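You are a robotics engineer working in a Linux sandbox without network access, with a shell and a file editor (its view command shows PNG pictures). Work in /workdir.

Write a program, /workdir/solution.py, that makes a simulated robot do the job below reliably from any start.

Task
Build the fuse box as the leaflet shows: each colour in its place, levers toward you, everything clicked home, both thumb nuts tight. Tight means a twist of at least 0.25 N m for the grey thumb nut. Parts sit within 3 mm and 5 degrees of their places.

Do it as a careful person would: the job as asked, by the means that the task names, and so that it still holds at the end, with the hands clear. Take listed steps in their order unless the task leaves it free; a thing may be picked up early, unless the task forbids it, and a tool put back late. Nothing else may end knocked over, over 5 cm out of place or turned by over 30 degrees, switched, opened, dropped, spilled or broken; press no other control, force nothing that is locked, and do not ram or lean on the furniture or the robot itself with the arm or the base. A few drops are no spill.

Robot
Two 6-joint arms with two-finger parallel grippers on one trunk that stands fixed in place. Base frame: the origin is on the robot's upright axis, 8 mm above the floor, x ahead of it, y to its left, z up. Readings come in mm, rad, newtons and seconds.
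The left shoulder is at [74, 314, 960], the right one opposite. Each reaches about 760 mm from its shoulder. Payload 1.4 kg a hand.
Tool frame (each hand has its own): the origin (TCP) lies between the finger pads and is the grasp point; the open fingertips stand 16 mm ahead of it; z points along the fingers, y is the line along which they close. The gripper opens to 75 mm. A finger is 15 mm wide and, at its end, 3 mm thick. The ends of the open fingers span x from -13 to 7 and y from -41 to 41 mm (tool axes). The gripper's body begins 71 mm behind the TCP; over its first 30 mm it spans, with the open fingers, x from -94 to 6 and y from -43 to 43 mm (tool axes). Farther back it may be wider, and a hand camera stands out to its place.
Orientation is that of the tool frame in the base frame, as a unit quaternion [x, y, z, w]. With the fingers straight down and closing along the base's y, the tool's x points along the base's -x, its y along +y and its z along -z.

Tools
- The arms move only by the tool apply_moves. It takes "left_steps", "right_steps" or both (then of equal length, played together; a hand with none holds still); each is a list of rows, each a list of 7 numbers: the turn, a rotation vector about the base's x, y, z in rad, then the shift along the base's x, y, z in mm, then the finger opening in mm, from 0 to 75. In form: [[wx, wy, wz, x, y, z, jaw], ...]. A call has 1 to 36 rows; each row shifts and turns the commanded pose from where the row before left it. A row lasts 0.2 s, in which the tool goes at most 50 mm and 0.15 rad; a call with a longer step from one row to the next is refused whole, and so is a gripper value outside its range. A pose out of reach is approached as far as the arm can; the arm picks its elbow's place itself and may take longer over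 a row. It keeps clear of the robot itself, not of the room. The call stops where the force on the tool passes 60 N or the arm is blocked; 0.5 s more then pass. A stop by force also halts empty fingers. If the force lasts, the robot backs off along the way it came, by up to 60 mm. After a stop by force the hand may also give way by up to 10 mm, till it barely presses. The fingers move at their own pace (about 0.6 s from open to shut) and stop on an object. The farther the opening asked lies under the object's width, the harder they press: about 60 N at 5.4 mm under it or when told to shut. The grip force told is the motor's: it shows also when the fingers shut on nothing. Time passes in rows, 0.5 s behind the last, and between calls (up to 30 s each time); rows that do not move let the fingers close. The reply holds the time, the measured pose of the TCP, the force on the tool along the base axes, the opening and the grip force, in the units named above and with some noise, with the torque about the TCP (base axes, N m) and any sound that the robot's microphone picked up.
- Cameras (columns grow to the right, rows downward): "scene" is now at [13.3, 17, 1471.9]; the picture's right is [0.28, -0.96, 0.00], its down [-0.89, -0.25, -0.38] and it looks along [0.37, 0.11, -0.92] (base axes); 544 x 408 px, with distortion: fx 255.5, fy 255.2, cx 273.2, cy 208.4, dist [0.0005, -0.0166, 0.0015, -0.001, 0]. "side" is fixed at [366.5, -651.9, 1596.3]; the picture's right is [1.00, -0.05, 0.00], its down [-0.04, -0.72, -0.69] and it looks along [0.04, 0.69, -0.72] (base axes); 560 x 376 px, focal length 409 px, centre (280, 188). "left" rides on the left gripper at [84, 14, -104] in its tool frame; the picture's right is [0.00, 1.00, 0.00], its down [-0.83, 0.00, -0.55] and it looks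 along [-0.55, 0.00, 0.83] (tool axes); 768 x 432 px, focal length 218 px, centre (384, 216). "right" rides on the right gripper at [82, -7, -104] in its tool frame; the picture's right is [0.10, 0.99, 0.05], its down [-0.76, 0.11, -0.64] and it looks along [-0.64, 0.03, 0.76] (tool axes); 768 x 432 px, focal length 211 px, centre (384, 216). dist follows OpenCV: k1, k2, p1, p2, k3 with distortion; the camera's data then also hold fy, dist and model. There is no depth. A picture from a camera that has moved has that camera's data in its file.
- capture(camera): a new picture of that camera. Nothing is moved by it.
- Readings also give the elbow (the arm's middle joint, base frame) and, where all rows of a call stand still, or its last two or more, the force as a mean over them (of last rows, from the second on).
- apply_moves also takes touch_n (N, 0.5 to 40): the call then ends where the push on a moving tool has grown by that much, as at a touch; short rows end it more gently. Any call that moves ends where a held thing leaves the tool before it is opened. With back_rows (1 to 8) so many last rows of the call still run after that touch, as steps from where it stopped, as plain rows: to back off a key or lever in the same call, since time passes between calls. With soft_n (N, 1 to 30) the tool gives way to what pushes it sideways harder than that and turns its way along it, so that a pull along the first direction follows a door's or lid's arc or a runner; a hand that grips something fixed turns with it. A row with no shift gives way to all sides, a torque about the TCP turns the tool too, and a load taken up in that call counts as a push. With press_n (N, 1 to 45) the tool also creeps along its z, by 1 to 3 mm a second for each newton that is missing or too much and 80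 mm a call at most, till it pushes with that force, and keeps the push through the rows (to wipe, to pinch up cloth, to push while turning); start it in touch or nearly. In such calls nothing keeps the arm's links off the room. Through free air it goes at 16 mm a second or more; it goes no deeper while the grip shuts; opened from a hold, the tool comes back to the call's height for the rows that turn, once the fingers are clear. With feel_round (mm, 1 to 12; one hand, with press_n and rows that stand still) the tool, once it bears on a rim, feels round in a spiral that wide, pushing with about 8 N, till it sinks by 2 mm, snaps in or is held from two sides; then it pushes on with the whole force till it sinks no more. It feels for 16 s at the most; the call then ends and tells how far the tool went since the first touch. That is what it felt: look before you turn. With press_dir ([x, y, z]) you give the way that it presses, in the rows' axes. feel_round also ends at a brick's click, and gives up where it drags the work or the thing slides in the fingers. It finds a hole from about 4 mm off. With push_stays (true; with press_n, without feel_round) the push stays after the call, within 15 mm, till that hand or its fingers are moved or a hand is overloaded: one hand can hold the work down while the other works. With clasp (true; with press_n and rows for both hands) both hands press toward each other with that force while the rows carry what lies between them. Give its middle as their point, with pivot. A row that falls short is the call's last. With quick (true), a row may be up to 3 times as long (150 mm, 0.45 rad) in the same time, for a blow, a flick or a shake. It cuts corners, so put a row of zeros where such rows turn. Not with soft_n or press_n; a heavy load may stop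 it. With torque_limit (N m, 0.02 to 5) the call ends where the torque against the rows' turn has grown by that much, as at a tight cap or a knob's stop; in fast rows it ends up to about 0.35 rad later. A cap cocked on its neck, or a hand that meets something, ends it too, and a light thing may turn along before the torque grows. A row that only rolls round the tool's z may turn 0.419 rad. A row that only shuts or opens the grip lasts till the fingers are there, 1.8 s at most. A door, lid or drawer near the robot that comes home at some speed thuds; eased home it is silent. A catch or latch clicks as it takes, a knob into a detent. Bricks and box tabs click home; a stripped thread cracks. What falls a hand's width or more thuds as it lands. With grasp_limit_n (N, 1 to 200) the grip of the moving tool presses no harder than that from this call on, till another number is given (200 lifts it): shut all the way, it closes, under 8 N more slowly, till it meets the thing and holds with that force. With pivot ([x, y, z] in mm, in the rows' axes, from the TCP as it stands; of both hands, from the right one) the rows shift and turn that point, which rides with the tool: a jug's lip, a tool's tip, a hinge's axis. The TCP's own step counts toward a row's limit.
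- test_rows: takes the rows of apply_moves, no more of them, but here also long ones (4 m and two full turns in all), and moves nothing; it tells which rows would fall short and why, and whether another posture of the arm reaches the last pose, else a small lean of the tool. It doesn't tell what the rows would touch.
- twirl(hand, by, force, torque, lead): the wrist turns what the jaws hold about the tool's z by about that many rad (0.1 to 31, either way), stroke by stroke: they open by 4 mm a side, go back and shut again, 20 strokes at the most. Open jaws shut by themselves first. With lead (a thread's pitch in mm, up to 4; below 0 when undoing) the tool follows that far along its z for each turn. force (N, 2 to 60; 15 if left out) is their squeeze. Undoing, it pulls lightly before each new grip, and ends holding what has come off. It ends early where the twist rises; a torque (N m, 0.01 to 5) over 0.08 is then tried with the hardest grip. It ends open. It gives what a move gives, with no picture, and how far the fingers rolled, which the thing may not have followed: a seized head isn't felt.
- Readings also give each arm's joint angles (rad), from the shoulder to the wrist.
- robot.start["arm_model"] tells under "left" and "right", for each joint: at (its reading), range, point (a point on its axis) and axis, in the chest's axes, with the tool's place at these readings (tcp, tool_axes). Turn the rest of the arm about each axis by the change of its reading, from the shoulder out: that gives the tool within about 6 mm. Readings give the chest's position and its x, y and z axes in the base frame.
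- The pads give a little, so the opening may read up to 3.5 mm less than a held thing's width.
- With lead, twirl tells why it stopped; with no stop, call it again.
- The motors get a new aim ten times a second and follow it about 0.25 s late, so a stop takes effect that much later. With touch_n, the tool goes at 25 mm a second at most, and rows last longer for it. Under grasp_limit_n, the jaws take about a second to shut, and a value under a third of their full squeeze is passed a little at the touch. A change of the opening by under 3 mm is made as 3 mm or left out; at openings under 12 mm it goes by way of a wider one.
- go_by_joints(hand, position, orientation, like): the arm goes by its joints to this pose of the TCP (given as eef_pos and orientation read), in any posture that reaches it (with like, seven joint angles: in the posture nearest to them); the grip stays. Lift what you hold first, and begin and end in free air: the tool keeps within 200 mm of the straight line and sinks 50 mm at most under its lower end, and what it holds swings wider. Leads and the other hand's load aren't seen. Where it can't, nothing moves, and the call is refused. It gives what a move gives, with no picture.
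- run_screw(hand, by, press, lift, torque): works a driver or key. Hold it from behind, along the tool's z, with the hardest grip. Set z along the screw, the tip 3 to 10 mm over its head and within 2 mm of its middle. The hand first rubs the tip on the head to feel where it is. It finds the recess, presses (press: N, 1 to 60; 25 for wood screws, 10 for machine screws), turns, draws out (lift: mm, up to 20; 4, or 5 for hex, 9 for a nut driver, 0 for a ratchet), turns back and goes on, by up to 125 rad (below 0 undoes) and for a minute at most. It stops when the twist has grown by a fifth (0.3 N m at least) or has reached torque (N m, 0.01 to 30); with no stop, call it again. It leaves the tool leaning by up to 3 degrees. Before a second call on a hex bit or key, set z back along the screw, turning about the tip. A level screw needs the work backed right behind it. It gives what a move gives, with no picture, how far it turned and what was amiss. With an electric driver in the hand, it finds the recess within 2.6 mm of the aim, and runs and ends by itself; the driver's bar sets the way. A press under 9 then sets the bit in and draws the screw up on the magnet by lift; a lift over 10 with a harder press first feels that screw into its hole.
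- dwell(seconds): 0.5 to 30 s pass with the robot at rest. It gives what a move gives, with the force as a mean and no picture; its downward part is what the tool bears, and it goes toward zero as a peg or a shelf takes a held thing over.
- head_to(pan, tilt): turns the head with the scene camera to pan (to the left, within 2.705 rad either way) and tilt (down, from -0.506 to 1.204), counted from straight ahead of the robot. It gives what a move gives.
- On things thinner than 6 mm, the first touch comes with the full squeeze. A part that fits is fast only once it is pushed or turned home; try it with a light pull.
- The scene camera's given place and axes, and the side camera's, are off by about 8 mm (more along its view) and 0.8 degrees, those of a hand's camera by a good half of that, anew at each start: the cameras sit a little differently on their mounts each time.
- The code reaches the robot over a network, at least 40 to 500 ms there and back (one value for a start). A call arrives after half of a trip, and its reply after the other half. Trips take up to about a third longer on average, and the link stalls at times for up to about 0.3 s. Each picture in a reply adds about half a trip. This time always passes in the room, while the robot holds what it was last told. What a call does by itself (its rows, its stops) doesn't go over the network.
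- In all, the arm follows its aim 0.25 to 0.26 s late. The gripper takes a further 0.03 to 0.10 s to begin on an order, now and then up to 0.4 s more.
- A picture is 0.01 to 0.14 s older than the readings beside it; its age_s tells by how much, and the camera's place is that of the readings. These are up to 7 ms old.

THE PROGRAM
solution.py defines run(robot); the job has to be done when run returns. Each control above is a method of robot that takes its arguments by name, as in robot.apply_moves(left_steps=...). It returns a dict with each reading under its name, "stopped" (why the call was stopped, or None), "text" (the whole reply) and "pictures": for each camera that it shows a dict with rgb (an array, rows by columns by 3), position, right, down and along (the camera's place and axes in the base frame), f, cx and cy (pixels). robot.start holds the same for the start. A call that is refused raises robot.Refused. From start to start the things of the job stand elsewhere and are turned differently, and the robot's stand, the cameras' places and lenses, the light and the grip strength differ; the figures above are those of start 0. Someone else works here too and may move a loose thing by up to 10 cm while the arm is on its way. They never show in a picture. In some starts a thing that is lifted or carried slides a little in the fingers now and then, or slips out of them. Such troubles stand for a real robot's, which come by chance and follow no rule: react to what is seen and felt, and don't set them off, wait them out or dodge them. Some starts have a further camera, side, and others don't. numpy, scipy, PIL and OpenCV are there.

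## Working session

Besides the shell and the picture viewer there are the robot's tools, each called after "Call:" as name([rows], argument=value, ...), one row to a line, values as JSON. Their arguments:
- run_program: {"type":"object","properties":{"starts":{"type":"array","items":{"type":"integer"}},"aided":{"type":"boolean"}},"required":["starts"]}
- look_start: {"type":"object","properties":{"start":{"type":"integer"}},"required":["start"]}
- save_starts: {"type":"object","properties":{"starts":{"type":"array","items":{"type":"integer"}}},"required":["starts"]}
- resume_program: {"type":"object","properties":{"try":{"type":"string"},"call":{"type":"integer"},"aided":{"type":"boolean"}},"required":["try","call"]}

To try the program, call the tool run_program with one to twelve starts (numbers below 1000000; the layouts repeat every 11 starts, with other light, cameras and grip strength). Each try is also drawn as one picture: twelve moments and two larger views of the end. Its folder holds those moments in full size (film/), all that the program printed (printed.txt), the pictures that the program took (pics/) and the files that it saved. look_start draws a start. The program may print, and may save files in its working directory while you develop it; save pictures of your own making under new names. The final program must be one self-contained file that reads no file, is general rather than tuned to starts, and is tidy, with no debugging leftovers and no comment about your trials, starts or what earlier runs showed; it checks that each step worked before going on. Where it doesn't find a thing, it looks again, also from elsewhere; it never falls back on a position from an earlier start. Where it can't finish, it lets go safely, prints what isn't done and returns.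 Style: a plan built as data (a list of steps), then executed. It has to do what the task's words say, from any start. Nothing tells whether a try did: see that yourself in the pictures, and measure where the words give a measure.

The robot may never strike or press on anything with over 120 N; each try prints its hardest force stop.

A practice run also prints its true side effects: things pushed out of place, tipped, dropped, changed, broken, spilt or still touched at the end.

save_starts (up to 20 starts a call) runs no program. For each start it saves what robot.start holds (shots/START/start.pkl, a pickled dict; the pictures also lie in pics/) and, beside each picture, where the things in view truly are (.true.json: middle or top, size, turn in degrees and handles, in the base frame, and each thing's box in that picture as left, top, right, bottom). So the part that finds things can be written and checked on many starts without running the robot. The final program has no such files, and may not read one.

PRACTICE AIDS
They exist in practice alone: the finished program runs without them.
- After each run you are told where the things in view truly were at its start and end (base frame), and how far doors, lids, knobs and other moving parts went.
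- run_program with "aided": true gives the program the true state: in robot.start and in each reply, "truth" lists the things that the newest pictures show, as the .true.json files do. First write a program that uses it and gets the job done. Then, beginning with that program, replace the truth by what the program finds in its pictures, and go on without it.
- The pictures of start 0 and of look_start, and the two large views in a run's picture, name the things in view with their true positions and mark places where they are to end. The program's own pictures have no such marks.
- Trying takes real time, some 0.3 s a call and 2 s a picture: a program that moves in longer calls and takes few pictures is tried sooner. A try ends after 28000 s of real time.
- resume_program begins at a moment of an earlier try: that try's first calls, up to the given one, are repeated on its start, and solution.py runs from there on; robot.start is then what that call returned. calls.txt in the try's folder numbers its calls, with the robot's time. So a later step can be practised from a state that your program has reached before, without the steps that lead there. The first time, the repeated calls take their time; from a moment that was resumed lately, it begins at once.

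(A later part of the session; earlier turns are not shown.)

```bash
cd /workdir && cat src/g_world.py
```

```text
# --------------------------------------------------------------------------------------------
# What is where: one Kalman filter over the arms' errors and the poses of all things
# --------------------------------------------------------------------------------------------

STATES = 1 + 2 * 13 + 6 * 27        # the kit's scale, the arms' errors, and the frames' poses


def spread(mm, degrees, level=1.0):
    """Six standard deviations.  A small `level` is for a thing that stays flat on what bears it."""
    return np.array([mm, mm, mm * level, degrees * DEG * level, degrees * DEG * level, degrees * DEG])


class Frame:
    """An uncertain pose, kept relative to whatever carries it."""

    def __init__(self, slot, parent=None, rel=None):
        self.slot, self.parent, self.rel = slot, parent, rel

    @property
    def pose(self):
        return self.parent.pose @ self.rel if self.parent else self.rel

    def motion(self):
        """How each state moves this frame."""
        J = self.parent.motion() if self.parent else np.zeros((6, STATES))
        J[:, self.slot] += screws(self.pose)
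        return J

    def correct(self, change):
        if self.rel is not None:
            self.rel = self.rel @ twist(change[self.slot])


class Thing(Frame):
    """A frame with a shape.  `shown` edge points were looked for last, and the share `support` found."""

    def __init__(self, slot, kind, shape):
        super().__init__(slot)
        self.kind, self.shape, self.shown, self.support = kind, shape, 0, 0.0
        self.last_place = self.grasp = self.hold = self.grip_width = None
        self.doubts = np.zeros(1)       # the log odds of each look-alike of its pose

    @property
    def centre(self):
        return apply(self.pose, self.shape.middle)

    @property
    def seen(self):
        return self.shown >= 12 and self.support >= 0.16


class Arm:
    """An arm whose joints truly stand off their readings, by an offset and by sagging.  Stretched out, it may fall short."""

    def __init__(self, slot, side):
        self.slot, self.side = slot, side
        self.errors = np.r_[np.zeros(6), 0, 0.08, 0, 0.32, 0.15, 0, 0] * DEG
        self.q = self.pose = self.screws = None

    def bends(self, q):
        return self.errors[:6] + self.errors[6:12] * torques(self.side, q)

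    @staticmethod
    def stretch(q):
        return np.exp(-(2 * max(q[2], 0.5) - 1) ** 2)

    def shortfall(self, stretch):
        return shift(-self.errors[12] * stretch, 0, 0)

    def place(self, q):
        return self.shortfall(self.stretch(q)) @ linkage(self.side, q + self.bends(q))[0]

    def read(self, q):
        self.q, self.pose = q, self.place(q)
        _, points, axes = linkage(self.side, q + self.bends(q))
        self.screws = np.c_[np.cross(points, axes), axes].T

    def motion(self):
        J = np.zeros((6, STATES))
        J[:, self.slot] = np.c_[self.screws, self.screws * torques(self.side, self.q), -self.stretch(self.q) * np.eye(6)[0]]
        return J

    def correct(self, change):
        self.errors = self.errors + change[self.slot]
        self.read(self.q)


class Hand(Frame):
    """The true tool frame of an arm, with its camera and its fingers."""

    def __init__(self, world, side, start):
        super().__init__(world.claim(), Arm(world.claim(13), side), np.eye(4))
        self.side, self.arm, self.width = side, self.parent, None
        self.mount = inv(reading_pose(start, side)) @ View(start['pictures'][side]).told
        self.camera = Frame(world.claim(), self, self.mount)
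        self.fingers = Thing(world.claim(), 'fingers', None)
        self.fingers.parent, self.fingers.rel = self, np.eye(4)
        self.gain, self.palette = np.ones(3, np.float32), np.array(list(PAINTS.values()), np.float32)
        self.read(start)
        self.looked_from, self.aim, self.jaw = self.arm.q, self.reached, 75.0

    def read(self, reading):
        self.reached = reading_pose(reading, self.side)
        self.arm.read(joints(self.side, self.reached)[0])
        self.open_to(reading[self.side + '_gripper_width'])
        self.force = np.array(reading.get(self.side + '_mean force', reading[self.side + '_wrist_force']))
        self.torque = np.array(reading[self.side + '_ft_torque'])

    def open_to(self, width):
        if self.width is None or abs(width - self.width) > 0.05:
            self.width = width
            self.fingers.shape, self.palm = Shape(fingers_model(width, range(3))), Shape(palm_model(width))

    def reach(self, T):
        """The joint readings that put the tool truly at these poses, and the margin of reach."""
        arm, q = self.arm, self.arm.q
        if T.ndim > 2:
            return joints(self.side, arm.shortfall(-0.8) @ T, arm.bends(STRETCHED))
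        for _ in range(4):
            q, margin = joints(self.side, arm.shortfall(-arm.stretch(q)) @ T @ inv(self.rel), arm.bends(q))
        return q, margin

    def items(self):
        return [(self.fingers.shape, self.pose), (self.palm, self.pose)]


def reading_pose(reading, side):
    return pose(Rotation.from_quat(reading[side + '_orientation']).as_matrix(), reading[side + '_eef_pos'])


class World:
    def __init__(self, start):
        self.scale, self.cov, self.claimed = 1.0, np.zeros((STATES, STATES)), 1
        self.hands = {side: Hand(self, side, start) for side in SIDES}
        self.chance = np.random.default_rng(0)
        self.table, self.trunk = Shape(table_model()), Shape(trunk_model())
        self.leaflet, self.leaflet_rel = Shape(leaflet_model(230, 'unknown')), shift(-45, 238, TABLE_Z)
        self.things = [Thing(self.claim(), name, Shape(kind.solids))
                       for name, kind in KINDS.items() for _ in range(kind.count)]
        self.board, self.base, *self.parts = self.things

    def claim(self, count=6):
        self.claimed += count
        return slice(self.claimed - count, self.claimed)

    def doubt(self):
        """Keeps the estimates of the arms, the board and the base, but trusts them no more than at first."""
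        deviations = np.zeros(STATES)
        deviations[0] = 0.03
        for hand in self.hands.values():
            deviations[hand.arm.slot] = *np.radians([2, 1, 1, 2.5, 2, 2.5, 0, 0.04, 0.08, 0.1, 0.3, 0]), 5
            deviations[hand.camera.slot] = spread(3.5, 0.5)
        deviations[self.board.slot] = spread(20, 3) * [1, 1, 0.6, 0, 0, 1]
        deviations[self.base.slot] = spread(1.5, 1, 0.05)
        self.cov = np.diag(deviations ** 2)

    def known(self):
        return [thing for thing in self.things if thing.rel is not None]

    def kit_shapes(self):
        return [self.base.shape, self.board.shape, self.table]

    def scenery(self):
        return [(self.trunk, np.eye(4)), (self.table, self.board.pose), (self.leaflet, self.board.pose @ self.leaflet_rel)]

    def held_by(self, hand):
        return next((part for part in self.known() if part.parent is hand), None)

    def items(self, without=()):
        """What stands and lies about, as shapes with poses."""
        resting = [thing for thing in self.known() if thing not in without and not isinstance(thing.parent, Hand)]
        return [(thing.shape, thing.pose) for thing in resting] + self.scenery()

    def moving_items(self):
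        held = [part for part in self.known() if isinstance(part.parent, Hand)]
        return [(part.shape, part.pose) for part in held] + [item for hand in self.hands.values() for item in hand.items()]

    def relief(self, without=(), extra=()):
        return Relief([*self.items(without), *extra], self.board.pose @ turn('z', rotvec(self.base.rel)[2] / DEG))

    def ground(self, points):
        """The height of the board or table under points, and whether they are over the open table."""
        x, y, _ = apply(inv(self.board.pose), points).T / self.scale
        on_board = (abs(x) < BOARD_X) & (y > BOARD_Y[0]) & (y < BOARD_Y[1])
        level = self.board.pose[2, 3] + np.where(on_board, BOARD_Z * self.scale, TABLE_Z)
        return level, (x > -620) & (x < 560) & (points[..., 0] > 200) & (y < np.where(abs(x + 45) < 245, 255, 330))

    def put(self, thing, T, parent, deviations, about=None):
        """Gives a thing a new pose and carrier."""
        thing.parent, thing.rel = parent, inv(parent.pose) @ T if parent else T
        self.cov[thing.slot] = self.cov[:, thing.slot] = 0
        self.loosen(thing, deviations, about)

    def lose(self, thing):
        thing.last_place = thing.centre
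        thing.parent = thing.rel = None
        self.cov[thing.slot] = self.cov[:, thing.slot] = 0

    def loosen(self, frame, deviations, about=None):
        """Allows for a motion along and about the axes of `about` (by default upright, at its centre)."""
        A = screws(inv(frame.pose) @ (shift(frame.centre) if about is None else about)) * deviations
        self.cov[frame.slot, frame.slot] += A @ A.T

    def fade(self, frame, usual, keep, play, about=None):
        """Keeps only a share of what is known of how a frame stands off its usual pose, within its play."""
        frame.rel = nudge(usual, keep * gap(usual, frame.rel))
        self.cov[frame.slot] *= keep
        self.cov[:, frame.slot] *= keep
        self.loosen(frame, play * np.sqrt(1 - keep ** 2), about)

    def relative_motion(self, frame, other):
        return screws(inv(frame.pose)) @ (frame.motion() - other.motion())

    def correct(self, change):
        for hand in self.hands.values():
            for frame in (hand.arm, hand, hand.camera):
                frame.correct(change)
        for thing in self.things:
            thing.correct(change)
        if change[0]:
            self.scale *= 1 + change[0]
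            for thing in self.things:
                thing.shape = Shape(KINDS[thing.kind].solids, self.scale)

    def fix_scale(self):
        self.cov -= np.outer(self.cov[0], self.cov[0]) / self.cov[0, 0]
        self.cov[0] = self.cov[:, 0] = 0

    def enter(self, hand, view):
        """Puts the hand where it took the view.  What is unexplained of its pose fades as it moves."""
        hand.arm.read(joints(hand.side, view.told @ inv(hand.mount))[0])
        for each in self.hands.values():
            keep = 0.95 * np.exp(-np.linalg.norm(each.arm.q - each.looked_from) / 0.6)
            self.fade(each, np.eye(4), keep, spread(0.6, 0.2), each.pose @ shift(WRIST))
            each.looked_from = each.arm.q
        view.pose = hand.camera.pose

    def assume(self, hand, thing, T):
        """Shifts the estimates so that the hand's camera has the thing about where T appears now."""
        J = self.relative_motion(thing, hand.camera)
        S = J @ self.cov @ J.T + np.diag(spread(3, 3, 5) ** 2)
        self.correct(self.cov @ J.T @ np.linalg.solve(S, gap(np.eye(4), inv(thing.pose) @ T)))

    def take_bearings(self, hand, view):
        """Corrects a hand by the board alone, if it is much farther off than was to be expected."""
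        edges = Edges(Drawing(view, self.items() + self.moving_items()), 0, 3)
        if len(edges.points) > 100 and edges.trust.max(1).mean() < 0.2:
            self.loosen(hand, spread(3, 0.6), hand.pose @ shift(WRIST))
            self.observe(hand, view, self.things[1:])

    def catch_up(self, view, thing):
        """Follows a thing that has slid, on what bears it or between the fingers."""
        others = [item for item in self.items() + self.moving_items() if item[0] is not thing.shape]
        if isinstance(thing.parent, Hand):
            slide = min(10, 0.25 * thing.shape.radius)
            about, steps = thing.parent.pose @ shift(PAD_MIDDLE), np.array([slide, 0, slide, 0, 25 * DEG, 0])
        else:
            about, steps = shift(thing.centre), np.array([16, 16, 0, 0, 0, 14 / thing.shape.radius])

        def edges(T, reach):
            item = thing.shape, T
            return Edges(Drawing(view, [item] + others, view.window([item], 8)), 0, reach)

        def fitted(T, rounds):
            for size, reach in rounds:
                found = edges(T, reach)
                if len(found.points) < 20:
                    return T, 0.0, 0
                T = T @ twist(found.likeliest(T, (screws(inv(T) @ about) * steps * size)[:, steps > 0]))
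            A, found = screws(inv(T) @ about) * spread(1.2, 1.2), edges(T, 3)
            return T, adjust([[found]], [T], np.zeros(6), A @ A.T)[2][0], len(found.points)

        near, stayed, before = fitted(thing.pose, [(0.12, 4)])
        far, slid, after = fitted(thing.pose, [(1, 28), (0.3, 10)])
        if slid > max(1.15 * stayed + 0.02, 0.22) and slid * after > 1.1 * stayed * before and max(apart(near, far)) > 1.5:
            thing.rel = inv(thing.parent.pose) @ far
            self.loosen(thing, steps * 0.15, about)

    def observe(self, hand, view, ignored=()):
        """Fits everything that the view shows to its edges, and corrects the estimates by that."""
        moved, things = np.zeros(STATES), [hand.fingers] + self.known()
        others = [(hand.palm, hand.pose)] + self.scenery()
        others += [item for other in self.hands.values() if other is not hand for item in other.items()]
        for limit in (12, 10, 8, 6, 4, 3):
            view.pose, others[0] = hand.camera.pose, (hand.palm, hand.pose)
            drawing = Drawing(view, [(thing.shape, thing.pose) for thing in things] + others)
            sights = {thing: self._sight(hand, thing, drawing, i, limit) for i, thing in enumerate(things)}
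            used = [thing for thing in things if thing.shown >= 12 and thing not in ignored]
            while used:
                J = np.vstack([sights[thing][0] for thing in used])
                S = J @ self.cov @ J.T + np.diag(np.tile(spread(0.2, 0.15) ** 2, len(used)))
                x, information, support = adjust([[sights[t][1]] for t in used], [t.pose for t in used], -J @ moved, S)
                for thing, share in zip(used, support):
                    thing.support = share
                if all(thing.seen for thing in used) or abs(x).max() > 8:
                    break
                used = [thing for thing in used if thing.seen]
            if not used:
                self.correct(-moved)
                break
            change = self.cov @ J.T @ np.linalg.solve(S, x + J @ moved) - moved
            self.correct(change)
            moved += change
            if abs(x.reshape(-1, 6) * [1, 1, 1, 50, 50, 50]).max() < 1.2:
                break
        if used:
            gain = J.T @ information @ np.linalg.solve(np.eye(len(S)) + S @ information, J)
            self.cov -= self.cov @ (gain + gain.T) / 2 @ self.cov
        view.pose, view.own = hand.camera.pose, self.moving_items()

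    def _sight(self, hand, thing, drawing, index, limit):
        """How the states move a thing in the picture, and its edges, sought as far off as it may be."""
        J = self.relative_motion(thing, hand.camera)
        eye = apply(inv(thing.pose), drawing.view.pose[:3, 3])
        if thing is not hand.fingers:
            J[:3, 0] = eye
        variance = np.diag(J @ self.cov @ J.T)
        doubt = np.sqrt(variance[:3].max() + variance[3:].max() * min(thing.shape.radius, 150) ** 2)
        edges = Edges(drawing, index, int(np.clip(2 + 2.5 * doubt * drawing.view.f / np.linalg.norm(eye), 3, limit)))
        thing.shown, thing.support = len(edges.points), 0.0
        return J, edges
```

```bash
cd /workdir && sleep 200; cat /tmp/m1.txt | tail -120
```

```text
(no output)
```

```bash
cd /workdir && cat src/f_find.py
```

```text
# --------------------------------------------------------------------------------------------
# Finding things by their colours
# --------------------------------------------------------------------------------------------

BINS = (24, 56, 56)     # brightness and two hues
GROUND = ('wood', 'table', 'mat')


def colour_codes(rgb):
    light, *hues = np.moveaxis(np.log(rgb + 25) @ HUE_AXES, -1, 0)
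    stretch = 27 / np.sqrt(np.hypot(*hues) + 0.12)
    places = [(light - 5.8) * 6] + [hue * stretch + 28 for hue in hues]
    return np.ravel_multi_index([place.astype(np.int32) for place in places], BINS, mode='clip')


def detail(rgb):
    tones = np.log(rgb + 25) @ HUE_AXES
    return cv2.GaussianBlur(tones, (0, 0), 0.8) - cv2.GaussianBlur(tones, (0, 0), 2.5)


def colour_odds(name, rgb):
    """Log odds of each colour code for a paint on faces that look sideways, and on faces that look up."""
    chance, tables, ground = np.random.default_rng(0), [], name in GROUND
    doubt, shadow = (0.1, 0.65) if ground else (0.25, 0.3)
    for level, wander, bounce, gloss in ((0.56, 0.33, 0.085 if name == 'white' else 0.14, 0.02), (1, 0.17, 0.02, 0.08)):
        a, b, c, d, e = chance.normal(size=(5, 20000, 1))
        colour = np.mean(rgb) + (rgb - np.mean(rgb)) * np.exp(doubt * a)
        colour += chance.normal(size=colour.shape) * 0.2 * doubt * np.ptp(rgb)
        warmth = (bounce * abs(c) + 0.02 * np.roll(c, 1) - 0.01) * [0.8, 0, -1]
        colour *= level * np.exp(wander * b - shadow * np.maximum(e - 0.3, 0) + warmth)
        colour += (230 - colour) * gloss * np.maximum(d, 0) ** 2 * (not ground)
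        if name == 'fir':       # it shows in thin lines only, which blend with what is around
            colour += (colour[:, 1:2] * [1.25, 1, 0.45] - colour) * np.clip(0.15 + 0.25 * np.roll(d, 2), 0, 0.6)
            colour *= np.exp(0.3 * d) * 0.8 / np.sqrt(level)
            colour += (PAINTS['wood'] - colour) * np.clip(0.2 * np.roll(d, 1), 0, 0.4)
        codes = colour_codes(np.clip(colour + chance.normal(size=colour.shape) * 2, 0, 255))
        density = gaussian_filter(np.bincount(codes, minlength=np.prod(BINS)).reshape(BINS).astype(float), 0.7)
        tables.append(np.log(60 * density / density.max() + 1).ravel())
    if name == 'slate':     # it mirrors what is over it, which may be a dark hand
        tables[1] = np.maximum(tables[1], tables[0] - 0.5)
    return np.array(tables, np.float32)


@cache
def palette_odds(palette):
    return np.array([colour_odds(name, rgb) for name, rgb in zip(PAINTS, palette)])


def learn_colours(views, items):
    """From known items: gains that make a camera's white white, and the paints as it then shows them."""
    seen = {name: [] for name in ('white',) + GROUND}
    for view in views:
        drawing = Drawing(view, items + view.own, fine=1)
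        paint = (drawing.paint * (drawing.rise > 0.9))[drawing.face]
        for name, found in seen.items():
            found.append(view.rgb[cv2.erode((paint == PAINT[name]).astype(np.uint8), np.ones((3, 3))) > 0][::7])
    palette = np.array(list(PAINTS.values()), np.float32)
    white = np.vstack(seen.pop('white'))
    cast = np.median(unit(white[white.max(1) <= max(250, np.percentile(white.max(1), 10))]), axis=0)
    gain = palette[PAINT['white']] / cast / np.percentile(np.linalg.norm(white, axis=1), 60)
    for name, found in seen.items():
        found = np.vstack(found) * gain
        hues = (np.log(found + 25) @ HUE_AXES)[:, 1:]
        commonest = np.median(hues, axis=0)
        for _ in range(6):
            near = np.linalg.norm(hues - commonest, axis=1)
            near = near <= np.percentile(near, 35)
            commonest = hues[near].mean(0)
        palette[PAINT[name]] = np.percentile(found[near], 60, axis=0)
    return gain.astype(np.float32), palette


class Search:
    """Looks in several views for what the known items leave unexplained."""

    def __init__(self, views, world, without=()):
        self.views, self.world, self.chance = views, world, world.chance
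        self.level = world.board.pose[2, 3]
        self.codes = [colour_codes(view.rgb).astype(np.int32) for view in views]
        self.odds = [palette_odds(tuple(map(tuple, view.palette))) for view in views]
        self.explain(world.items(without))

    def ground(self, points):
        return self.world.ground(points)

    def explain(self, items):
        self.items, self.known, self.nearness = items, [], []
        for view, code, odds in zip(self.views, self.codes, self.odds):
            drawing = Drawing(view, items + view.own, fine=1)
            paint = drawing.paint[drawing.face]
            known = odds[paint, (drawing.rise > 0.7).astype(int)[drawing.face], code]
            known = np.where(paint > 0, known, odds[1:].max((0, 1))[code] - 0.5)
            self.known.append(np.maximum(known, 0.7))
            self.nearness.append(drawing.nearness)

    def score(self, shape, poses, count=240):
        """From -1 to 1: how much better the pictures are explained with the shape at each pose."""
        points, normals, paints = (a[:count] for a in shape.dots)
        points, normals = np.c_[points, np.ones(len(points))].T.astype(np.float32), normals.T.astype(np.float32)
        looks = (2 * paints + (poses[:, 2, :3] @ normals > 0.7)) * np.prod(BINS)
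        total, weight = np.outer([-0.03, 0.1], np.full(len(poses), len(paints)))
        for view, code, odds, known, nearness in zip(self.views, self.codes, self.odds, self.known, self.nearness):
            M = (inv(view.pose) @ poses)[:, :3].astype(np.float32)
            middle = view.pixels(M[:, :, 3])
            some = np.flatnonzero((M[:, 2, 3] > 40) & (abs(middle - view.centre) < view.size * 0.6).all(1))
            local, facing = M[some] @ points, M[some, :, :3] @ normals
            near = 1 / np.maximum(local[:, 2], 10)
            u, v = ((local[:, k] * near * view.f + view.centre[k]).astype(np.int32) for k in (0, 1))
            inside = (u >= 0) & (u < view.size[0]) & (v >= 0) & (v < view.size[1])
            at = (v * view.size[0] + u) * inside
            share = np.maximum(-(local * facing).sum(1), 0) / (local ** 2).sum(1) * view.f
            share *= inside & (nearness.take(at) * (local[:, 2] - 6) < 1)
            gain = np.clip((odds.take(looks[some] + code.take(at)) - known.take(at)) / 2.5, -1, 1)
            total[some] += (share * gain).sum(1)
            weight[some] += share.sum(1)
        return total / weight

    def agreement(self, shape, poses):
        """How well the pictures agree with drawings of the shape at poses in one spot: by colours, and by fine detail."""
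        (gains, areas, products, powers), power = np.zeros((4, len(poses))), 0
        for view, code, odds, known in zip(self.views, self.codes, self.odds, self.known):
            if not view.shows(apply(poses[0], shape.middle)):
                continue
            (u0, v0), (u1, v1) = window = view.window([(shape, T) for T in poses], 4)
            drawings = [Drawing(view, [(shape, T)] + self.items + view.own, window) for T in poses]
            region = cv2.dilate(np.uint8([drawing.mask(0) for drawing in drawings]).max(0), np.ones((5, 5))) > 0
            seen, code, known = detail(view.rgb[v0:v1, u0:u1])[region], code[v0:v1, u0:u1], known[v0:v1, u0:u1]
            power += np.vdot(seen, seen)
            for k, drawing in enumerate(drawings):
                face, drawn = drawing.face[::2, ::2], detail(drawing.rgb)[region]
                gain = odds[drawing.paint[face], (drawing.rise > 0.7).astype(int)[face], code] - known
                gain = np.where(np.isin(drawing.paint[face], FICKLE), np.maximum(2.5 - known, 0), gain)[drawing.mask(0)]
                gains[k] += np.clip(gain / 2.5, -1, 1).sum()
                areas[k] += len(gain)
                products[k] += np.vdot(drawn, seen)
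                powers[k] += np.vdot(drawn, drawn)
        return 1.4 * gains / (areas.max() + 20) + products / np.sqrt(powers * power + 1e-6)

    def in_the_open(self, shape, poses):
        centres = poses[:, :3] @ [*shape.middle, 1]
        return np.all([(abs(apply(inv(T), centres + up * UP) - other.middle) > other.high - other.middle - 2).any(1)
                       for other, T in self.items if other.radius < 200 for up in (0, 20)], axis=0)

    def merit(self, shape, rests, poses, count=240):
        """The score, less something for poses that lean, float or sink."""
        corners = poses[:, :3, :3] @ shape.corners[::3].T + poses[:, :3, 3:]
        level = self.ground(corners.transpose(0, 2, 1).reshape(-1, 3))[0].reshape(corners[:, 2].shape)
        height = (corners[:, 2] - level).min(1)
        lean = 1 - (poses[:, 2, :3] @ np.array(rests)[:, 2, :3].T).max(1)
        return self.score(shape, poses, count) - np.minimum(5 * lean, 0.1) - np.minimum((height - 1) ** 2 / 250, 0.6)

    def guesses(self, shape, rests, paint, count):
        """Resting poses that put a point of this paint on an unexplained pixel of its colour."""
        poses = [np.zeros((0, 4, 4))]
        points, normals, paints = shape.dots
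        pairs = np.argwhere((np.array(rests)[:, 2, :3] @ normals.T > (0.5 if paint == 'white' else -0.5)) & (paints == PAINT[paint]))
        for view, code, odds, known in zip(self.views, self.codes, self.odds, self.known):
            own = odds[PAINT[paint], 1] if paint == 'white' else odds[PAINT[paint]].max(0)
            likely = (own > odds[1:].max((0, 1)) - 2)[code] & (own[code] > known + 1.5)
            pixels = np.argwhere(likely)[:, ::-1] + 0.5
            spots = view.on_level(pixels, self.level + 20)
            pixels = pixels[self.ground(spots)[1] & (np.linalg.norm(spots - view.pose[:3, 3], axis=1) < 900)]
            if len(pixels) < 3 or not len(pairs):
                continue
            n = min(count // len(self.views), 50 * len(pixels))
            pixels = pixels[self.chance.integers(len(pixels), size=n)]
            rest, point = pairs[self.chance.integers(len(pairs), size=n)].T
            T = np.array(rests)[rest]
            T[:, :3, :3] = Rotation.from_rotvec(self.chance.uniform(0, 2 * np.pi, (n, 1)) * UP).as_matrix() @ T[:, :3, :3]
            arm = np.einsum('nij,nj->ni', T[:, :3, :3], points[point])
            rise = arm[:, 2:] - (T[:, 2, :3] @ shape.corners.T).min(1, keepdims=True)
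            level = self.ground(view.on_level(pixels, self.level + rise))[0]
            T[:, :3, 3] = view.on_level(pixels, level[:, None] + rise) - arm
            poses.append(T[self.ground(T[:, :3, 3])[1]])
        return np.concatenate(poses)

    def improve(self, shape, rests, T):
        """Climbs from a pose to the best one nearby."""
        middle = shift(shape.middle)
        for size in (1.0, 0.8, 0.6, 0.45, 0.3, 0.2):
            steps = self.chance.normal(size=(160, 6)) * self.freedom(shape) * size
            steps[0] = 0
            poses = np.tile(T @ middle, (len(steps), 1, 1))
            poses[:, :3, :3] = Rotation.from_rotvec(steps[:, 3:]).as_matrix() @ poses[:, :3, :3]
            poses[:, :3, 3] += steps[:, :3]
            best = np.argsort(-self.merit(shape, rests, poses @ inv(middle), 140))[:5]
            T = nudge(T @ middle, steps[best].mean(0)) @ inv(middle)
        return T

    @staticmethod
    def freedom(shape):
        """How far a roughly known pose may be off."""
        return np.r_[5, 5, 2, np.array([2, 2, 7]) / max(shape.radius, 20)]

    def settle(self, shape, T, reaches=(5, 3, 2)):
        """Fits a pose to the edges in the nearest views.  Gives it with the share of edges that were found."""
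        centre = apply(T, shape.middle)
        views = sorted((v for v in self.views if v.shows(centre)), key=lambda v: np.linalg.norm(v.pose[:3, 3] - centre))
        for reach in reaches:
            sets = [Edges(Drawing(view, [(shape, T)] + self.items + view.own, view.window([(shape, T)], 8)), 0, reach)
                    for view in views[:7]]
            A = screws(inv(T) @ shift(centre)) * self.freedom(shape) * max(0.7, reach / 6)
            x, _, support = adjust([[edges for edges in sets if len(edges.points)]], [T], np.zeros(6), A @ A.T)
            T = T @ twist(x)
        return T, support[0]

    def best(self, shape, rests, poses, count=8):
        """The best pose near any of these, with its merit by colours and by edges."""
        poses = poses[self.in_the_open(shape, poses)]
        for dots, kept in ((16, 5000), (60, 500), (240, 500)):
            poses = poses[np.argsort(-self.score(shape, poses, dots))[:kept]]
        found, tried = [], np.zeros(len(poses))
        while len(poses) and len(found) < 2 * count:
            found.append(self.improve(shape, rests, poses[0]))
            away = np.linalg.norm((poses - poses[0])[:, :3] @ [*shape.middle, 1], axis=1)
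            alike = (poses[:, :3, :3] * poses[0, :3, :3]).sum((1, 2)) > 2.5
            tried += away < 50
            keep = ((away > 0.4 * shape.radius) | ~alike) & (tried < 5 + count * (away.max() < 50))
            poses, tried = poses[keep], tried[keep]
        found = np.reshape(found, (-1, 4, 4))
        scores = self.merit(shape, rests, found) - 2 * ~self.in_the_open(shape, found)
        best = [self.settle(shape, found[i]) for i in np.argsort(-scores)[:count] if scores[i] > -0.05]
        best = [(self.merit(shape, rests, T[None])[0] + 2 * support, T) for T, support in best
                if support > 0.1 and self.in_the_open(shape, T[None])[0]]
        return max(best, key=lambda pair: pair[0], default=(0, None))

    def find(self, part, rests, paints, enough):
        """Where a part lies, if it is in sight.  Where it seems to be, all ways of lying are tried."""
        shape = part.shape
        merit, T = self.best(shape, rests, np.concatenate([self.guesses(shape, rests, paint, 30000) for paint in paints]))
        if 0.2 < merit < 1:
            x, y, _ = centre = apply(T, shape.middle)
            poses = np.array([turn('z', a) @ rest @ shift(-shape.middle) for rest in rests for a in range(0, 360, 5)])
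            poses[:, 2, 3] += self.ground(centre)[0] - (poses[:, 2, :3] @ shape.corners.T + poses[:, 2, 3:]).min(1)
            poses = np.concatenate([shift(x + a, y + b, 0) @ poses for a in range(-8, 9, 4) for b in range(-8, 9, 4)])
            merit, T = max((merit, T), self.best(shape, rests, poses), key=lambda pair: pair[0])
        return T if merit > enough else None

    def rivals(self, part):
        """The poses that look like a part's own, and for each how much better it agrees with the pictures."""
        shape, kind, T = part.shape, KINDS[part.kind], part.pose
        poses = np.array([T] + [T @ A for A in kind.look_alikes])
        floor = self.world.ground(apply(T, shape.corners))[0].min()

        def heights():
            return (poses[:, 2, :3] @ shape.corners.T).min(1) + poses[:, 2, 3] - floor

        if isinstance(part.parent, Hand):
            misfits = [abs(np.ptp(apply(inv(part.parent.pose) @ U, shape.corners)[:, 1]) - part.parent.width) for U in poses]
            possible = np.array(misfits) < misfits[0] + 1.5
        else:
            ups = np.array([(rest @ twin)[2, :3] for rest in kind.rests for twin in kind.twins])
            possible = np.r_[True, (poses[1:, 2, :3] @ ups.T).max(1) > 0.8]
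            sight = min((view.pose[:3, 3] - part.centre for view in self.views), key=np.linalg.norm)
            poses[:, :3, 3] += np.outer(heights().clip(0, max(heights()[0], 0)) - heights(), sight / sight[2])
        worth = np.full(len(poses), -np.inf)
        for k in np.flatnonzero(possible):
            poses[k], worth[k] = self.settle(shape, poses[k])
        worth[possible] += self.agreement(shape, poses[possible])
        worth -= np.minimum(heights() + 1, 0) ** 2 / 100
        return poses[1:], np.maximum(worth[1:] - worth[0], -1)

    def swung(self, part, pads):
        """The best pose for a part that may have swung round between the pads, and the share of its edges found."""
        slides = np.array([shift(x, 0, z) for x in range(-15, 16, 5) for z in range(-15, 16, 5)])
        poses = np.vstack([pads @ turn('y', angle) @ slides @ inv(pads) @ part.pose for angle in range(-120, 121, 4)])
        poses = poses[np.argsort(-self.score(part.shape, poses))[:24:3]]
        return max((self.settle(part.shape, T, (10, 6, 3, 2)) for T in poses), key=lambda pair: pair[1])

    def has_moved(self, part):
        """Whether a part is plainly seen near by, but not where it was taken to be."""
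        shape, kind = part.shape, KINDS[part.kind]
        T, support = self.settle(shape, part.pose)
        T = self.find(part, kind.rests, kind.paints, max(self.score(shape, T[None])[0] + 2 * support + 0.3, 0.6))
        return T is not None and 10 < cdist(apply(T, shape.corners), apply(part.pose, shape.corners)).min(1).max() < 150


class Rummage(Search):
    """A search for parts that have fallen into the box or onto other things, where they may lie at a slant."""

    @cached_property
    def relief(self):
        return self.world.relief()

    def ground(self, points):
        heights = self.relief.over(np.eye(4)[None], points.reshape(-1, 3), BARE).reshape(points.shape[:-1])
        level, in_bounds = self.world.ground(points)
        return np.maximum(points[..., 2] - heights, level), in_bounds

    def in_the_open(self, shape, poses):
        centres = poses[:, :3] @ [*shape.middle, 1]
        return centres[:, 2] > self.ground(centres)[0]

    @staticmethod
    def freedom(shape):
        return np.r_[5, 5, 4, np.full(3, 7 / max(shape.radius, 20))]

    def find(self, part, rests, paints, enough):
        slants = [turn(axis, angle) for axis in 'xy' for angle in (-36, -18, 0, 18, 36)]
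        return super().find(part, [slant @ rest for rest in KINDS[part.kind].rests for slant in slants], paints, enough + 0.1)


def from_above(view, image, z, x, y):
    """The image laid onto the level z, in steps of 3 mm."""
    X, Y = np.meshgrid(np.arange(*x, 3.0), np.arange(*y, 3.0), indexing='ij')
    return np.log(sample(image, view.project(np.dstack([X, Y, np.full(X.shape, z)]))) + 25)


def find_base(view, shapes, guess, distance, turns):
    """The base's rough pose near a guess, by comparing top views.  Gives the likeness and the pose."""
    x, y, z = guess[:3, 3].round() + 8 * UP
    seen = from_above(view, view.rgb, z, (x - 120 - distance, x + 120 + distance),
                      (y - 150 - distance, y + 150 + distance))
    found = []
    for angle in turns:
        T = guess @ turn('z', angle)
        drawn = Drawing(view, [(shape, T) for shape in shapes], fine=1).rgb
        model = from_above(view, drawn, z, (x - 120, x + 120), (y - 150, y + 150))
        _, likeness, _, (j, i) = cv2.minMaxLoc(cv2.matchTemplate(seen, model, cv2.TM_CCOEFF_NORMED))
        found.append((likeness, shift(3 * i - distance, 3 * j - distance, 0) @ T))
    return max(found, key=lambda pair: pair[0])
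```

```bash
cd /workdir && sleep 30; cat /tmp/m1.txt | tail -150; ps aux | grep runmock | head
```

```text
agent    31479  0.0  0.0   3660  2412 ?        S    22:11   0:00 xargs -P2 -I{} sh -c timeout 1500 python3 /workdir/dev/runmock.py 0 19 {} > /tmp/m_{}.txt 2>&1
agent    31482  0.0  0.1   5260  4200 ?        S    22:11   0:00 sh -c timeout 1500 python3 /workdir/dev/runmock.py 0 19 26_36 > /tmp/m_26_36.txt 2>&1
agent    31483  0.0  0.1   5260  4236 ?        S    22:11   0:00 sh -c timeout 1500 python3 /workdir/dev/runmock.py 0 19 26_38 > /tmp/m_26_38.txt 2>&1
agent    31485  0.0  0.0   7696  3248 ?        S    22:11   0:00 timeout 1500 python3 /workdir/dev/runmock.py 0 19 26_36
agent    31489  0.0  0.0   7696  3256 ?        S    22:11   0:00 timeout 1500 python3 /workdir/dev/runmock.py 0 19 26_38
agent    31554  0.0  0.0   4320  2692 ?        S    22:15   0:00 grep runmock
```

```bash
cd /workdir && sleep 60; cat dev/runmock.py; tail -c 3000 /tmp/m_26_36.txt; echo; tail -c 3000 /tmp/m_26_38.txt
```

```text
"""runmock.py SV first last : runs PLAN[first:last] on a mock, earlier parts placed"""
exec(open('/workdir/dev/lib.py').read()); exec(open('/workdir/dev/mock.py').read()); exec(open('/workdir/dev/trace.py').read())
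_drag=Fitter.drag; _braced=braced; PEND=[]
def _d(self,part,leg): PEND[:]=[(min((t for t in self.robot.things if t[0]==part.kind),key=lambda t:apart(t[1],part.pose)[0]),leg.way+UP*(self.world.ground(part.centre+leg.way)[0]-self.world.ground(part.centre)[0]))]; _drag(self,part,leg)
def braced(*a):
    while PEND: t,w=PEND.pop(); t[1]=shift(w)@t[1]
    return _braced(*a)
Fitter.drag=_d
def topview(F,name='a',extra=()):
    W=F.world; v=View(dict(rgb=np.zeros((420,1200,3),np.uint8),f=3000,cx=600,cy=290,right=[1,0,0],down=[0,-1,0],along=[0,0,-1],position=[0,0,3000])); v.pose=W.board.pose@v.pose
    return np.clip(Drawing(v,W.items()[:-1]+list(extra)).rgb,0,255).astype(np.uint8)
def mockup(a,first):
    F0=load_state(open(f'/workdir/dev/sv/{a}.ck','rb').read()); W0=F0.world; st=int(a.split('_')[1])
    M=Mock(st%11,dict(scale=W0.scale,board=W0.board.pose,parts=[],leaflet=W0.leaflet_rel)); F=Fitter(M); W=F.world
    W.correct(np.r_[W0.scale-1,np.zeros(STATES-1)]); W.put(W.board,W0.board.pose,None,spread(0,0)); W.put(W.base,W0.board.pose,W.board,spread(0,0)); W.doubt(); W.cov*=.02; W.fix_scale(); W.leaflet_rel=W0.leaflet_rel
    for p,q in zip(W.parts,W0.parts):
        if q.rel is not None: W.put(p,q.pose,W.board,spread(1,1))
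        if q.rel is not None and flat_pose(W,p) is not None: W.put(p,flat_pose(W,p),W.board,spread(1,1))
    for step in PLAN[:first]:
        p=[p for p in W.parts if p.kind==step.kind and p not in F.fitted][0]; F.fitted[p]=step; W.put(p,F.seat(step),W.base,spread(.3,.3))
    M.things=[[p.kind,p.pose.copy()]+[1]*(p in F.fitted) for p in W.parts if p.rel is not None]
    return F,M
if len(sys.argv)>3:
  first,last=map(int,sys.argv[1:3])
  for a in sys.argv[3:]:
    F,M=mockup(a,first); t=time.time()
    for step in PLAN[first:last]:
        if not F.bring(step): print('FAILED',step.kind)
    print('start',a,'calls',M.calls,'pics',M.pics,'time',round(time.time()-t),flush=True)
0.5,12.6] [115.0,-88.0,-46.3] [0.1,-0.0,0.0] [0.0,-0.0,-0.0]
nut [0. 0. 0.] [0. 0. 0.] 25.0 False [2.6,0.3,12.1] [114.8,-88.3,-47.1] [0.0,-0.0,0.0] [0.0,-0.0,0.0]
nut [0. 0. 0.] [0. 0. 0.] 25.4 False [2.6,0.5,12.6] [113.6,-87.2,-48.2] [0.1,-0.0,0.0] [0.0,-0.0,-0.0]
nut [0. 0. 0.] [0. 0. 0.] 25.400000000000002 False [2.6,0.5,12.7] [114.3,-87.3,-46.7] [0.1,-0.0,0.0] [0.0,-0.0,-0.0]
nut [0. 0. 0.] [0. 0. 0.] 25.0 False [2.4,0.3,12.3] [115.0,-88.1,-46.2] [0.1,-0.0,0.0] [0.0,-0.0,0.0]
nut [0. 0. 0.] [0. 0. 0.] 25.4 True [2.5,0.3,12.3] [114.2,-88.1,-47.9] [0.1,-0.0,0.0] [0.0,-0.0,-0.0]
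final [0.0, 0.0, 0.0, np.float64(0.5), np.float64(0.5), np.float64(0.5), np.float64(0.5)]
[0] nut pick c11.3 l at[0,0,11] yy z[0.6,0.0,-0.8] sk0 lean40
[0] nut lay c0.0 [350.0,0.0]
[0] nut pick c2.3 r at[0,0,11] yy z[0.1,0.0,-1.0] sk0 lean4
[0] nut fit c0.0
   off [-0.3,1.0,6.7] [-0.1,-0.3,-0.3] sup 0.69 base [0.0,-0.0,-0.0] [0.0,-0.0,0.0]
nut [0. 0. 0.] [0. 0. 0.] 25.0 False [-0.2,1.2,14.4] [-65.1,-157.8,5.8] [0.0,0.0,-0.0] [0.0,-0.0,0.0]
nut [0. 0. 0.] [0. 0. 0.] 25.2 False [-0.3,0.7,14.4] [-65.2,-158.0,7.2] [0.1,0.0,-0.0] [0.0,-0.0,-0.1]
nut [0. 0. 0.] [0. 0. 0.] 25.2 False [-0.4,0.4,14.5] [-64.9,-158.0,7.8] [0.1,0.0,-0.0] [0.0,-0.0,-0.1]
nut [0. 0. 0.] [0. 0. 0.] 25.0 False [-0.5,0.4,14.6] [-65.0,-157.8,7.1] [0.1,0.1,-0.0] [0.0,-0.0,-0.1]
nut [0. 0. 0.] [0. 0. 0.] 25.400000000000002 False [-0.5,0.3,13.8] [-65.3,-158.3,6.8] [-0.0,0.0,-0.0] [0.0,-0.0,-0.0]
nut [0. 0. 0.] [0. 0. 0.] 25.200000000000003 False [-0.5,0.4,14.9] [-65.2,-157.6,5.9] [0.1,0.1,0.0] [0.0,0.0,-0.0]
nut [0. 0. 0.] [0. 0. 0.] 25.0 False [-0.5,0.4,14.4] [-65.3,-157.6,5.8] [0.0,0.1,0.0] [0.0,0.0,0.0]
nut [0. 0. 0.] [0. 0. 0.] 25.2 False [-0.3,0.5,14.2] [-65.7,-158.1,5.1] [-0.0,0.1,0.0] [0.0,0.0,0.0]
nut [0. 0. 0.] [0. 0. 0.] 25.2 False [-0.4,0.4,14.6] [-65.4,-157.3,5.8] [0.1,0.1,0.0] [0.0,0.0,-0.0]
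nut [0. 0. 0.] [0. 0. 0.] 25.0 False [-0.4,0.2,14.1] [-66.0,-158.2,6.7] [0.0,0.1,0.0] [0.0,0.0,-0.0]
nut [0. 0. 0.] [0. 0. 0.] 25.200000000000003 False [-0.7,-0.1,15.2] [-65.6,-156.7,7.2] [0.1,0.1,0.0] [0.0,0.0,-0.1]
nut [0. 0. 0.] [0. 0. 0.] 25.200000000000003 False [-0.7,-0.1,13.8] [-66.0,-158.1,7.0] [-0.0,0.0,0.0] [0.0,0.0,-0.0]
nut [0. 0. 0.] [0. 0. 0.] 25.200000000000003 False [-0.8,0.3,15.0] [-65.8,-156.8,4.7] [0.1,0.1,0.0] [0.0,0.0,0.0]
nut [0. 0. 0.] [0. 0. 0.] 25.400000000000002 False [-0.8,0.2,13.7] [-66.1,-158.0,5.9] [-0.0,0.1,0.0] [0.0,0.0,0.0]
nut [0. 0. 0.] [0. 0. 0.] 25.4 False [-0.9,0.1,14.8] [-66.2,-157.2,5.2] [0.1,0.1,0.0] [0.0,0.0,-0.0]
nut [0. 0. 0.] [0. 0. 0.] 25.200000000000003 False [-0.6,0.2,13.3] [-66.4,-157.9,6.0] [-0.1,0.0,0.0] [0.0,0.0,0.0]
nut [0. 0. 0.] [0. 0. 0.] 25.200000000000003 False [-0.9,0.2,15.2] [-66.4,-157.1,4.8] [0.1,0.1,0.0] [0.0,0.0,-0.0]
nut [0. 0. 0.] [0. 0. 0.] 25.4 True [-0.7,0.0,13.0] [-66.6,-157.6,6.4] [-0.1,0.0,0.0] [0.0,0.0,-0.0]
final [0.0, 0.0, 0.0, np.float64(0.5), np.float64(0.5), np.float64(0.5), np.float64(0.5)]
start 26_36 calls 947 pics 385 time 244

 [0. 0. 0.] 24.800000000000004 False [2.4,-0.2,12.9] [-70.1,-125.2,25.5] [-0.0,-0.0,-0.0] [0.0,0.0,0.0]
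nut [0. 0. 0.] [0. 0. 0.] 25.000000000000004 False [2.6,-0.5,13.3] [-70.0,-124.3,25.1] [-0.0,-0.1,-0.0] [0.0,0.0,0.0]
nut [0. 0. 0.] [0. 0. 0.] 25.400000000000002 False [2.5,-0.5,13.2] [-69.3,-124.7,26.8] [0.0,-0.0,-0.0] [0.0,0.0,0.0]
nut [0. 0. 0.] [0. 0. 0.] 24.800000000000004 False [2.3,-0.5,12.7] [-69.9,-125.6,25.8] [0.0,0.0,-0.0] [0.0,0.0,-0.0]
nut [0. 0. 0.] [0. 0. 0.] 25.0 False [2.6,-0.3,13.1] [-70.2,-124.4,23.6] [0.0,0.0,-0.0] [0.0,0.0,-0.0]
nut [0. 0. 0.] [0. 0. 0.] 25.2 True [2.6,-0.0,13.1] [-69.4,-124.2,25.2] [0.0,0.1,-0.0] [0.0,0.0,-0.0]
final [0.0, 0.0, 0.0, np.float64(0.5), np.float64(0.5), np.float64(0.5), np.float64(0.5)]
[0] nut pick c15.2 l at[0,0,18] yy z[0.7,0.0,-0.7] sk0 lean48
[0] nut lay c0.0 [290.0,-220.0]
[0] nut pick c2.0 r at[0,0,11] yy z[0.0,0.0,-1.0] sk0 lean0
[0] nut fit c0.0
   off [0.2,-0.3,7.1] [0.0,0.3,-0.2] sup 0.68 base [-0.0,0.0,0.0] [0.0,0.0,-0.0]
nut [0. 0. 0.] [0. 0. 0.] 24.6 False [-0.7,-0.4,14.4] [-43.5,-164.6,3.6] [-0.0,0.0,0.0] [0.0,0.0,-0.0]
nut [0. 0. 0.] [0. 0. 0.] 24.8 False [-0.6,-0.2,14.4] [-43.6,-164.7,3.3] [-0.0,0.0,-0.0] [0.0,0.0,0.0]
nut [0. 0. 0.] [0. 0. 0.] 25.0 False [-0.6,-0.2,14.7] [-43.4,-164.5,3.3] [-0.0,0.1,-0.0] [0.0,0.0,-0.0]
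nut [0. 0. 0.] [0. 0. 0.] 24.6 False [-0.5,-0.1,14.2] [-43.2,-164.9,2.9] [-0.1,0.0,-0.0] [-0.0,0.0,0.0]
nut [0. 0. 0.] [0. 0. 0.] 24.8 False [-0.5,-0.1,14.5] [-43.3,-164.6,3.4] [-0.0,0.0,-0.0] [-0.0,0.0,-0.0]
nut [0. 0. 0.] [0. 0. 0.] 25.0 False [-0.5,-0.3,14.3] [-43.4,-164.7,4.0] [-0.0,0.0,-0.0] [-0.0,0.0,-0.0]
nut [0. 0. 0.] [0. 0. 0.] 24.6 False [-0.4,-0.2,14.2] [-43.4,-165.1,3.7] [-0.1,0.0,-0.0] [-0.0,0.0,-0.0]
nut [0. 0. 0.] [0. 0. 0.] 24.8 False [-0.4,-0.1,14.6] [-43.3,-164.6,3.2] [-0.0,0.1,-0.0] [-0.0,0.0,-0.0]
nut [0. 0. 0.] [0. 0. 0.] 24.8 False [-0.4,0.2,14.7] [-43.1,-164.8,3.1] [-0.0,0.1,-0.0] [-0.0,0.0,0.0]
nut [0. 0. 0.] [0. 0. 0.] 24.8 False [-0.3,-0.1,13.8] [-43.4,-165.1,3.4] [-0.1,0.0,-0.0] [-0.0,0.0,-0.0]
nut [0. 0. 0.] [0. 0. 0.] 24.6 False [-0.4,0.2,15.0] [-43.0,-164.3,3.9] [0.0,0.1,0.0] [-0.0,0.0,-0.0]
nut [0. 0. 0.] [0. 0. 0.] 25.0 False [-0.4,0.2,14.3] [-43.1,-164.9,3.2] [-0.0,0.1,0.0] [-0.0,0.0,0.0]
nut [0. 0. 0.] [0. 0. 0.] 24.8 False [-0.4,0.1,14.4] [-43.0,-164.7,4.3] [-0.0,0.0,0.0] [-0.0,0.0,-0.0]
nut [0. 0. 0.] [0. 0. 0.] 24.8 False [-0.5,0.0,14.4] [-43.1,-164.8,4.0] [-0.0,0.0,0.0] [-0.0,0.0,-0.0]
nut [0. 0. 0.] [0. 0. 0.] 25.0 False [-0.5,-0.3,14.4] [-43.1,-164.6,5.5] [-0.0,0.0,0.0] [-0.0,0.0,-0.1]
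nut [0. 0. 0.] [0. 0. 0.] 24.6 False [-0.5,-0.4,14.5] [-43.2,-164.8,4.3] [-0.0,0.0,0.0] [-0.0,0.0,-0.1]
nut [0. 0. 0.] [0. 0. 0.] 24.8 False [-0.6,-0.3,14.5] [-42.9,-164.1,4.4] [-0.0,0.1,0.0] [-0.0,0.0,-0.0]
nut [0. 0. 0.] [0. 0. 0.] 25.0 True [-0.5,-0.2,14.3] [-43.2,-165.0,3.8] [-0.0,0.1,0.0] [-0.0,0.0,-0.0]
final [0.0, 0.0, 0.0, np.float64(0.5), np.float64(0.5), np.float64(0.5), np.float64(0.5)]
start 26_38 calls 845 pics 363 time 253
```

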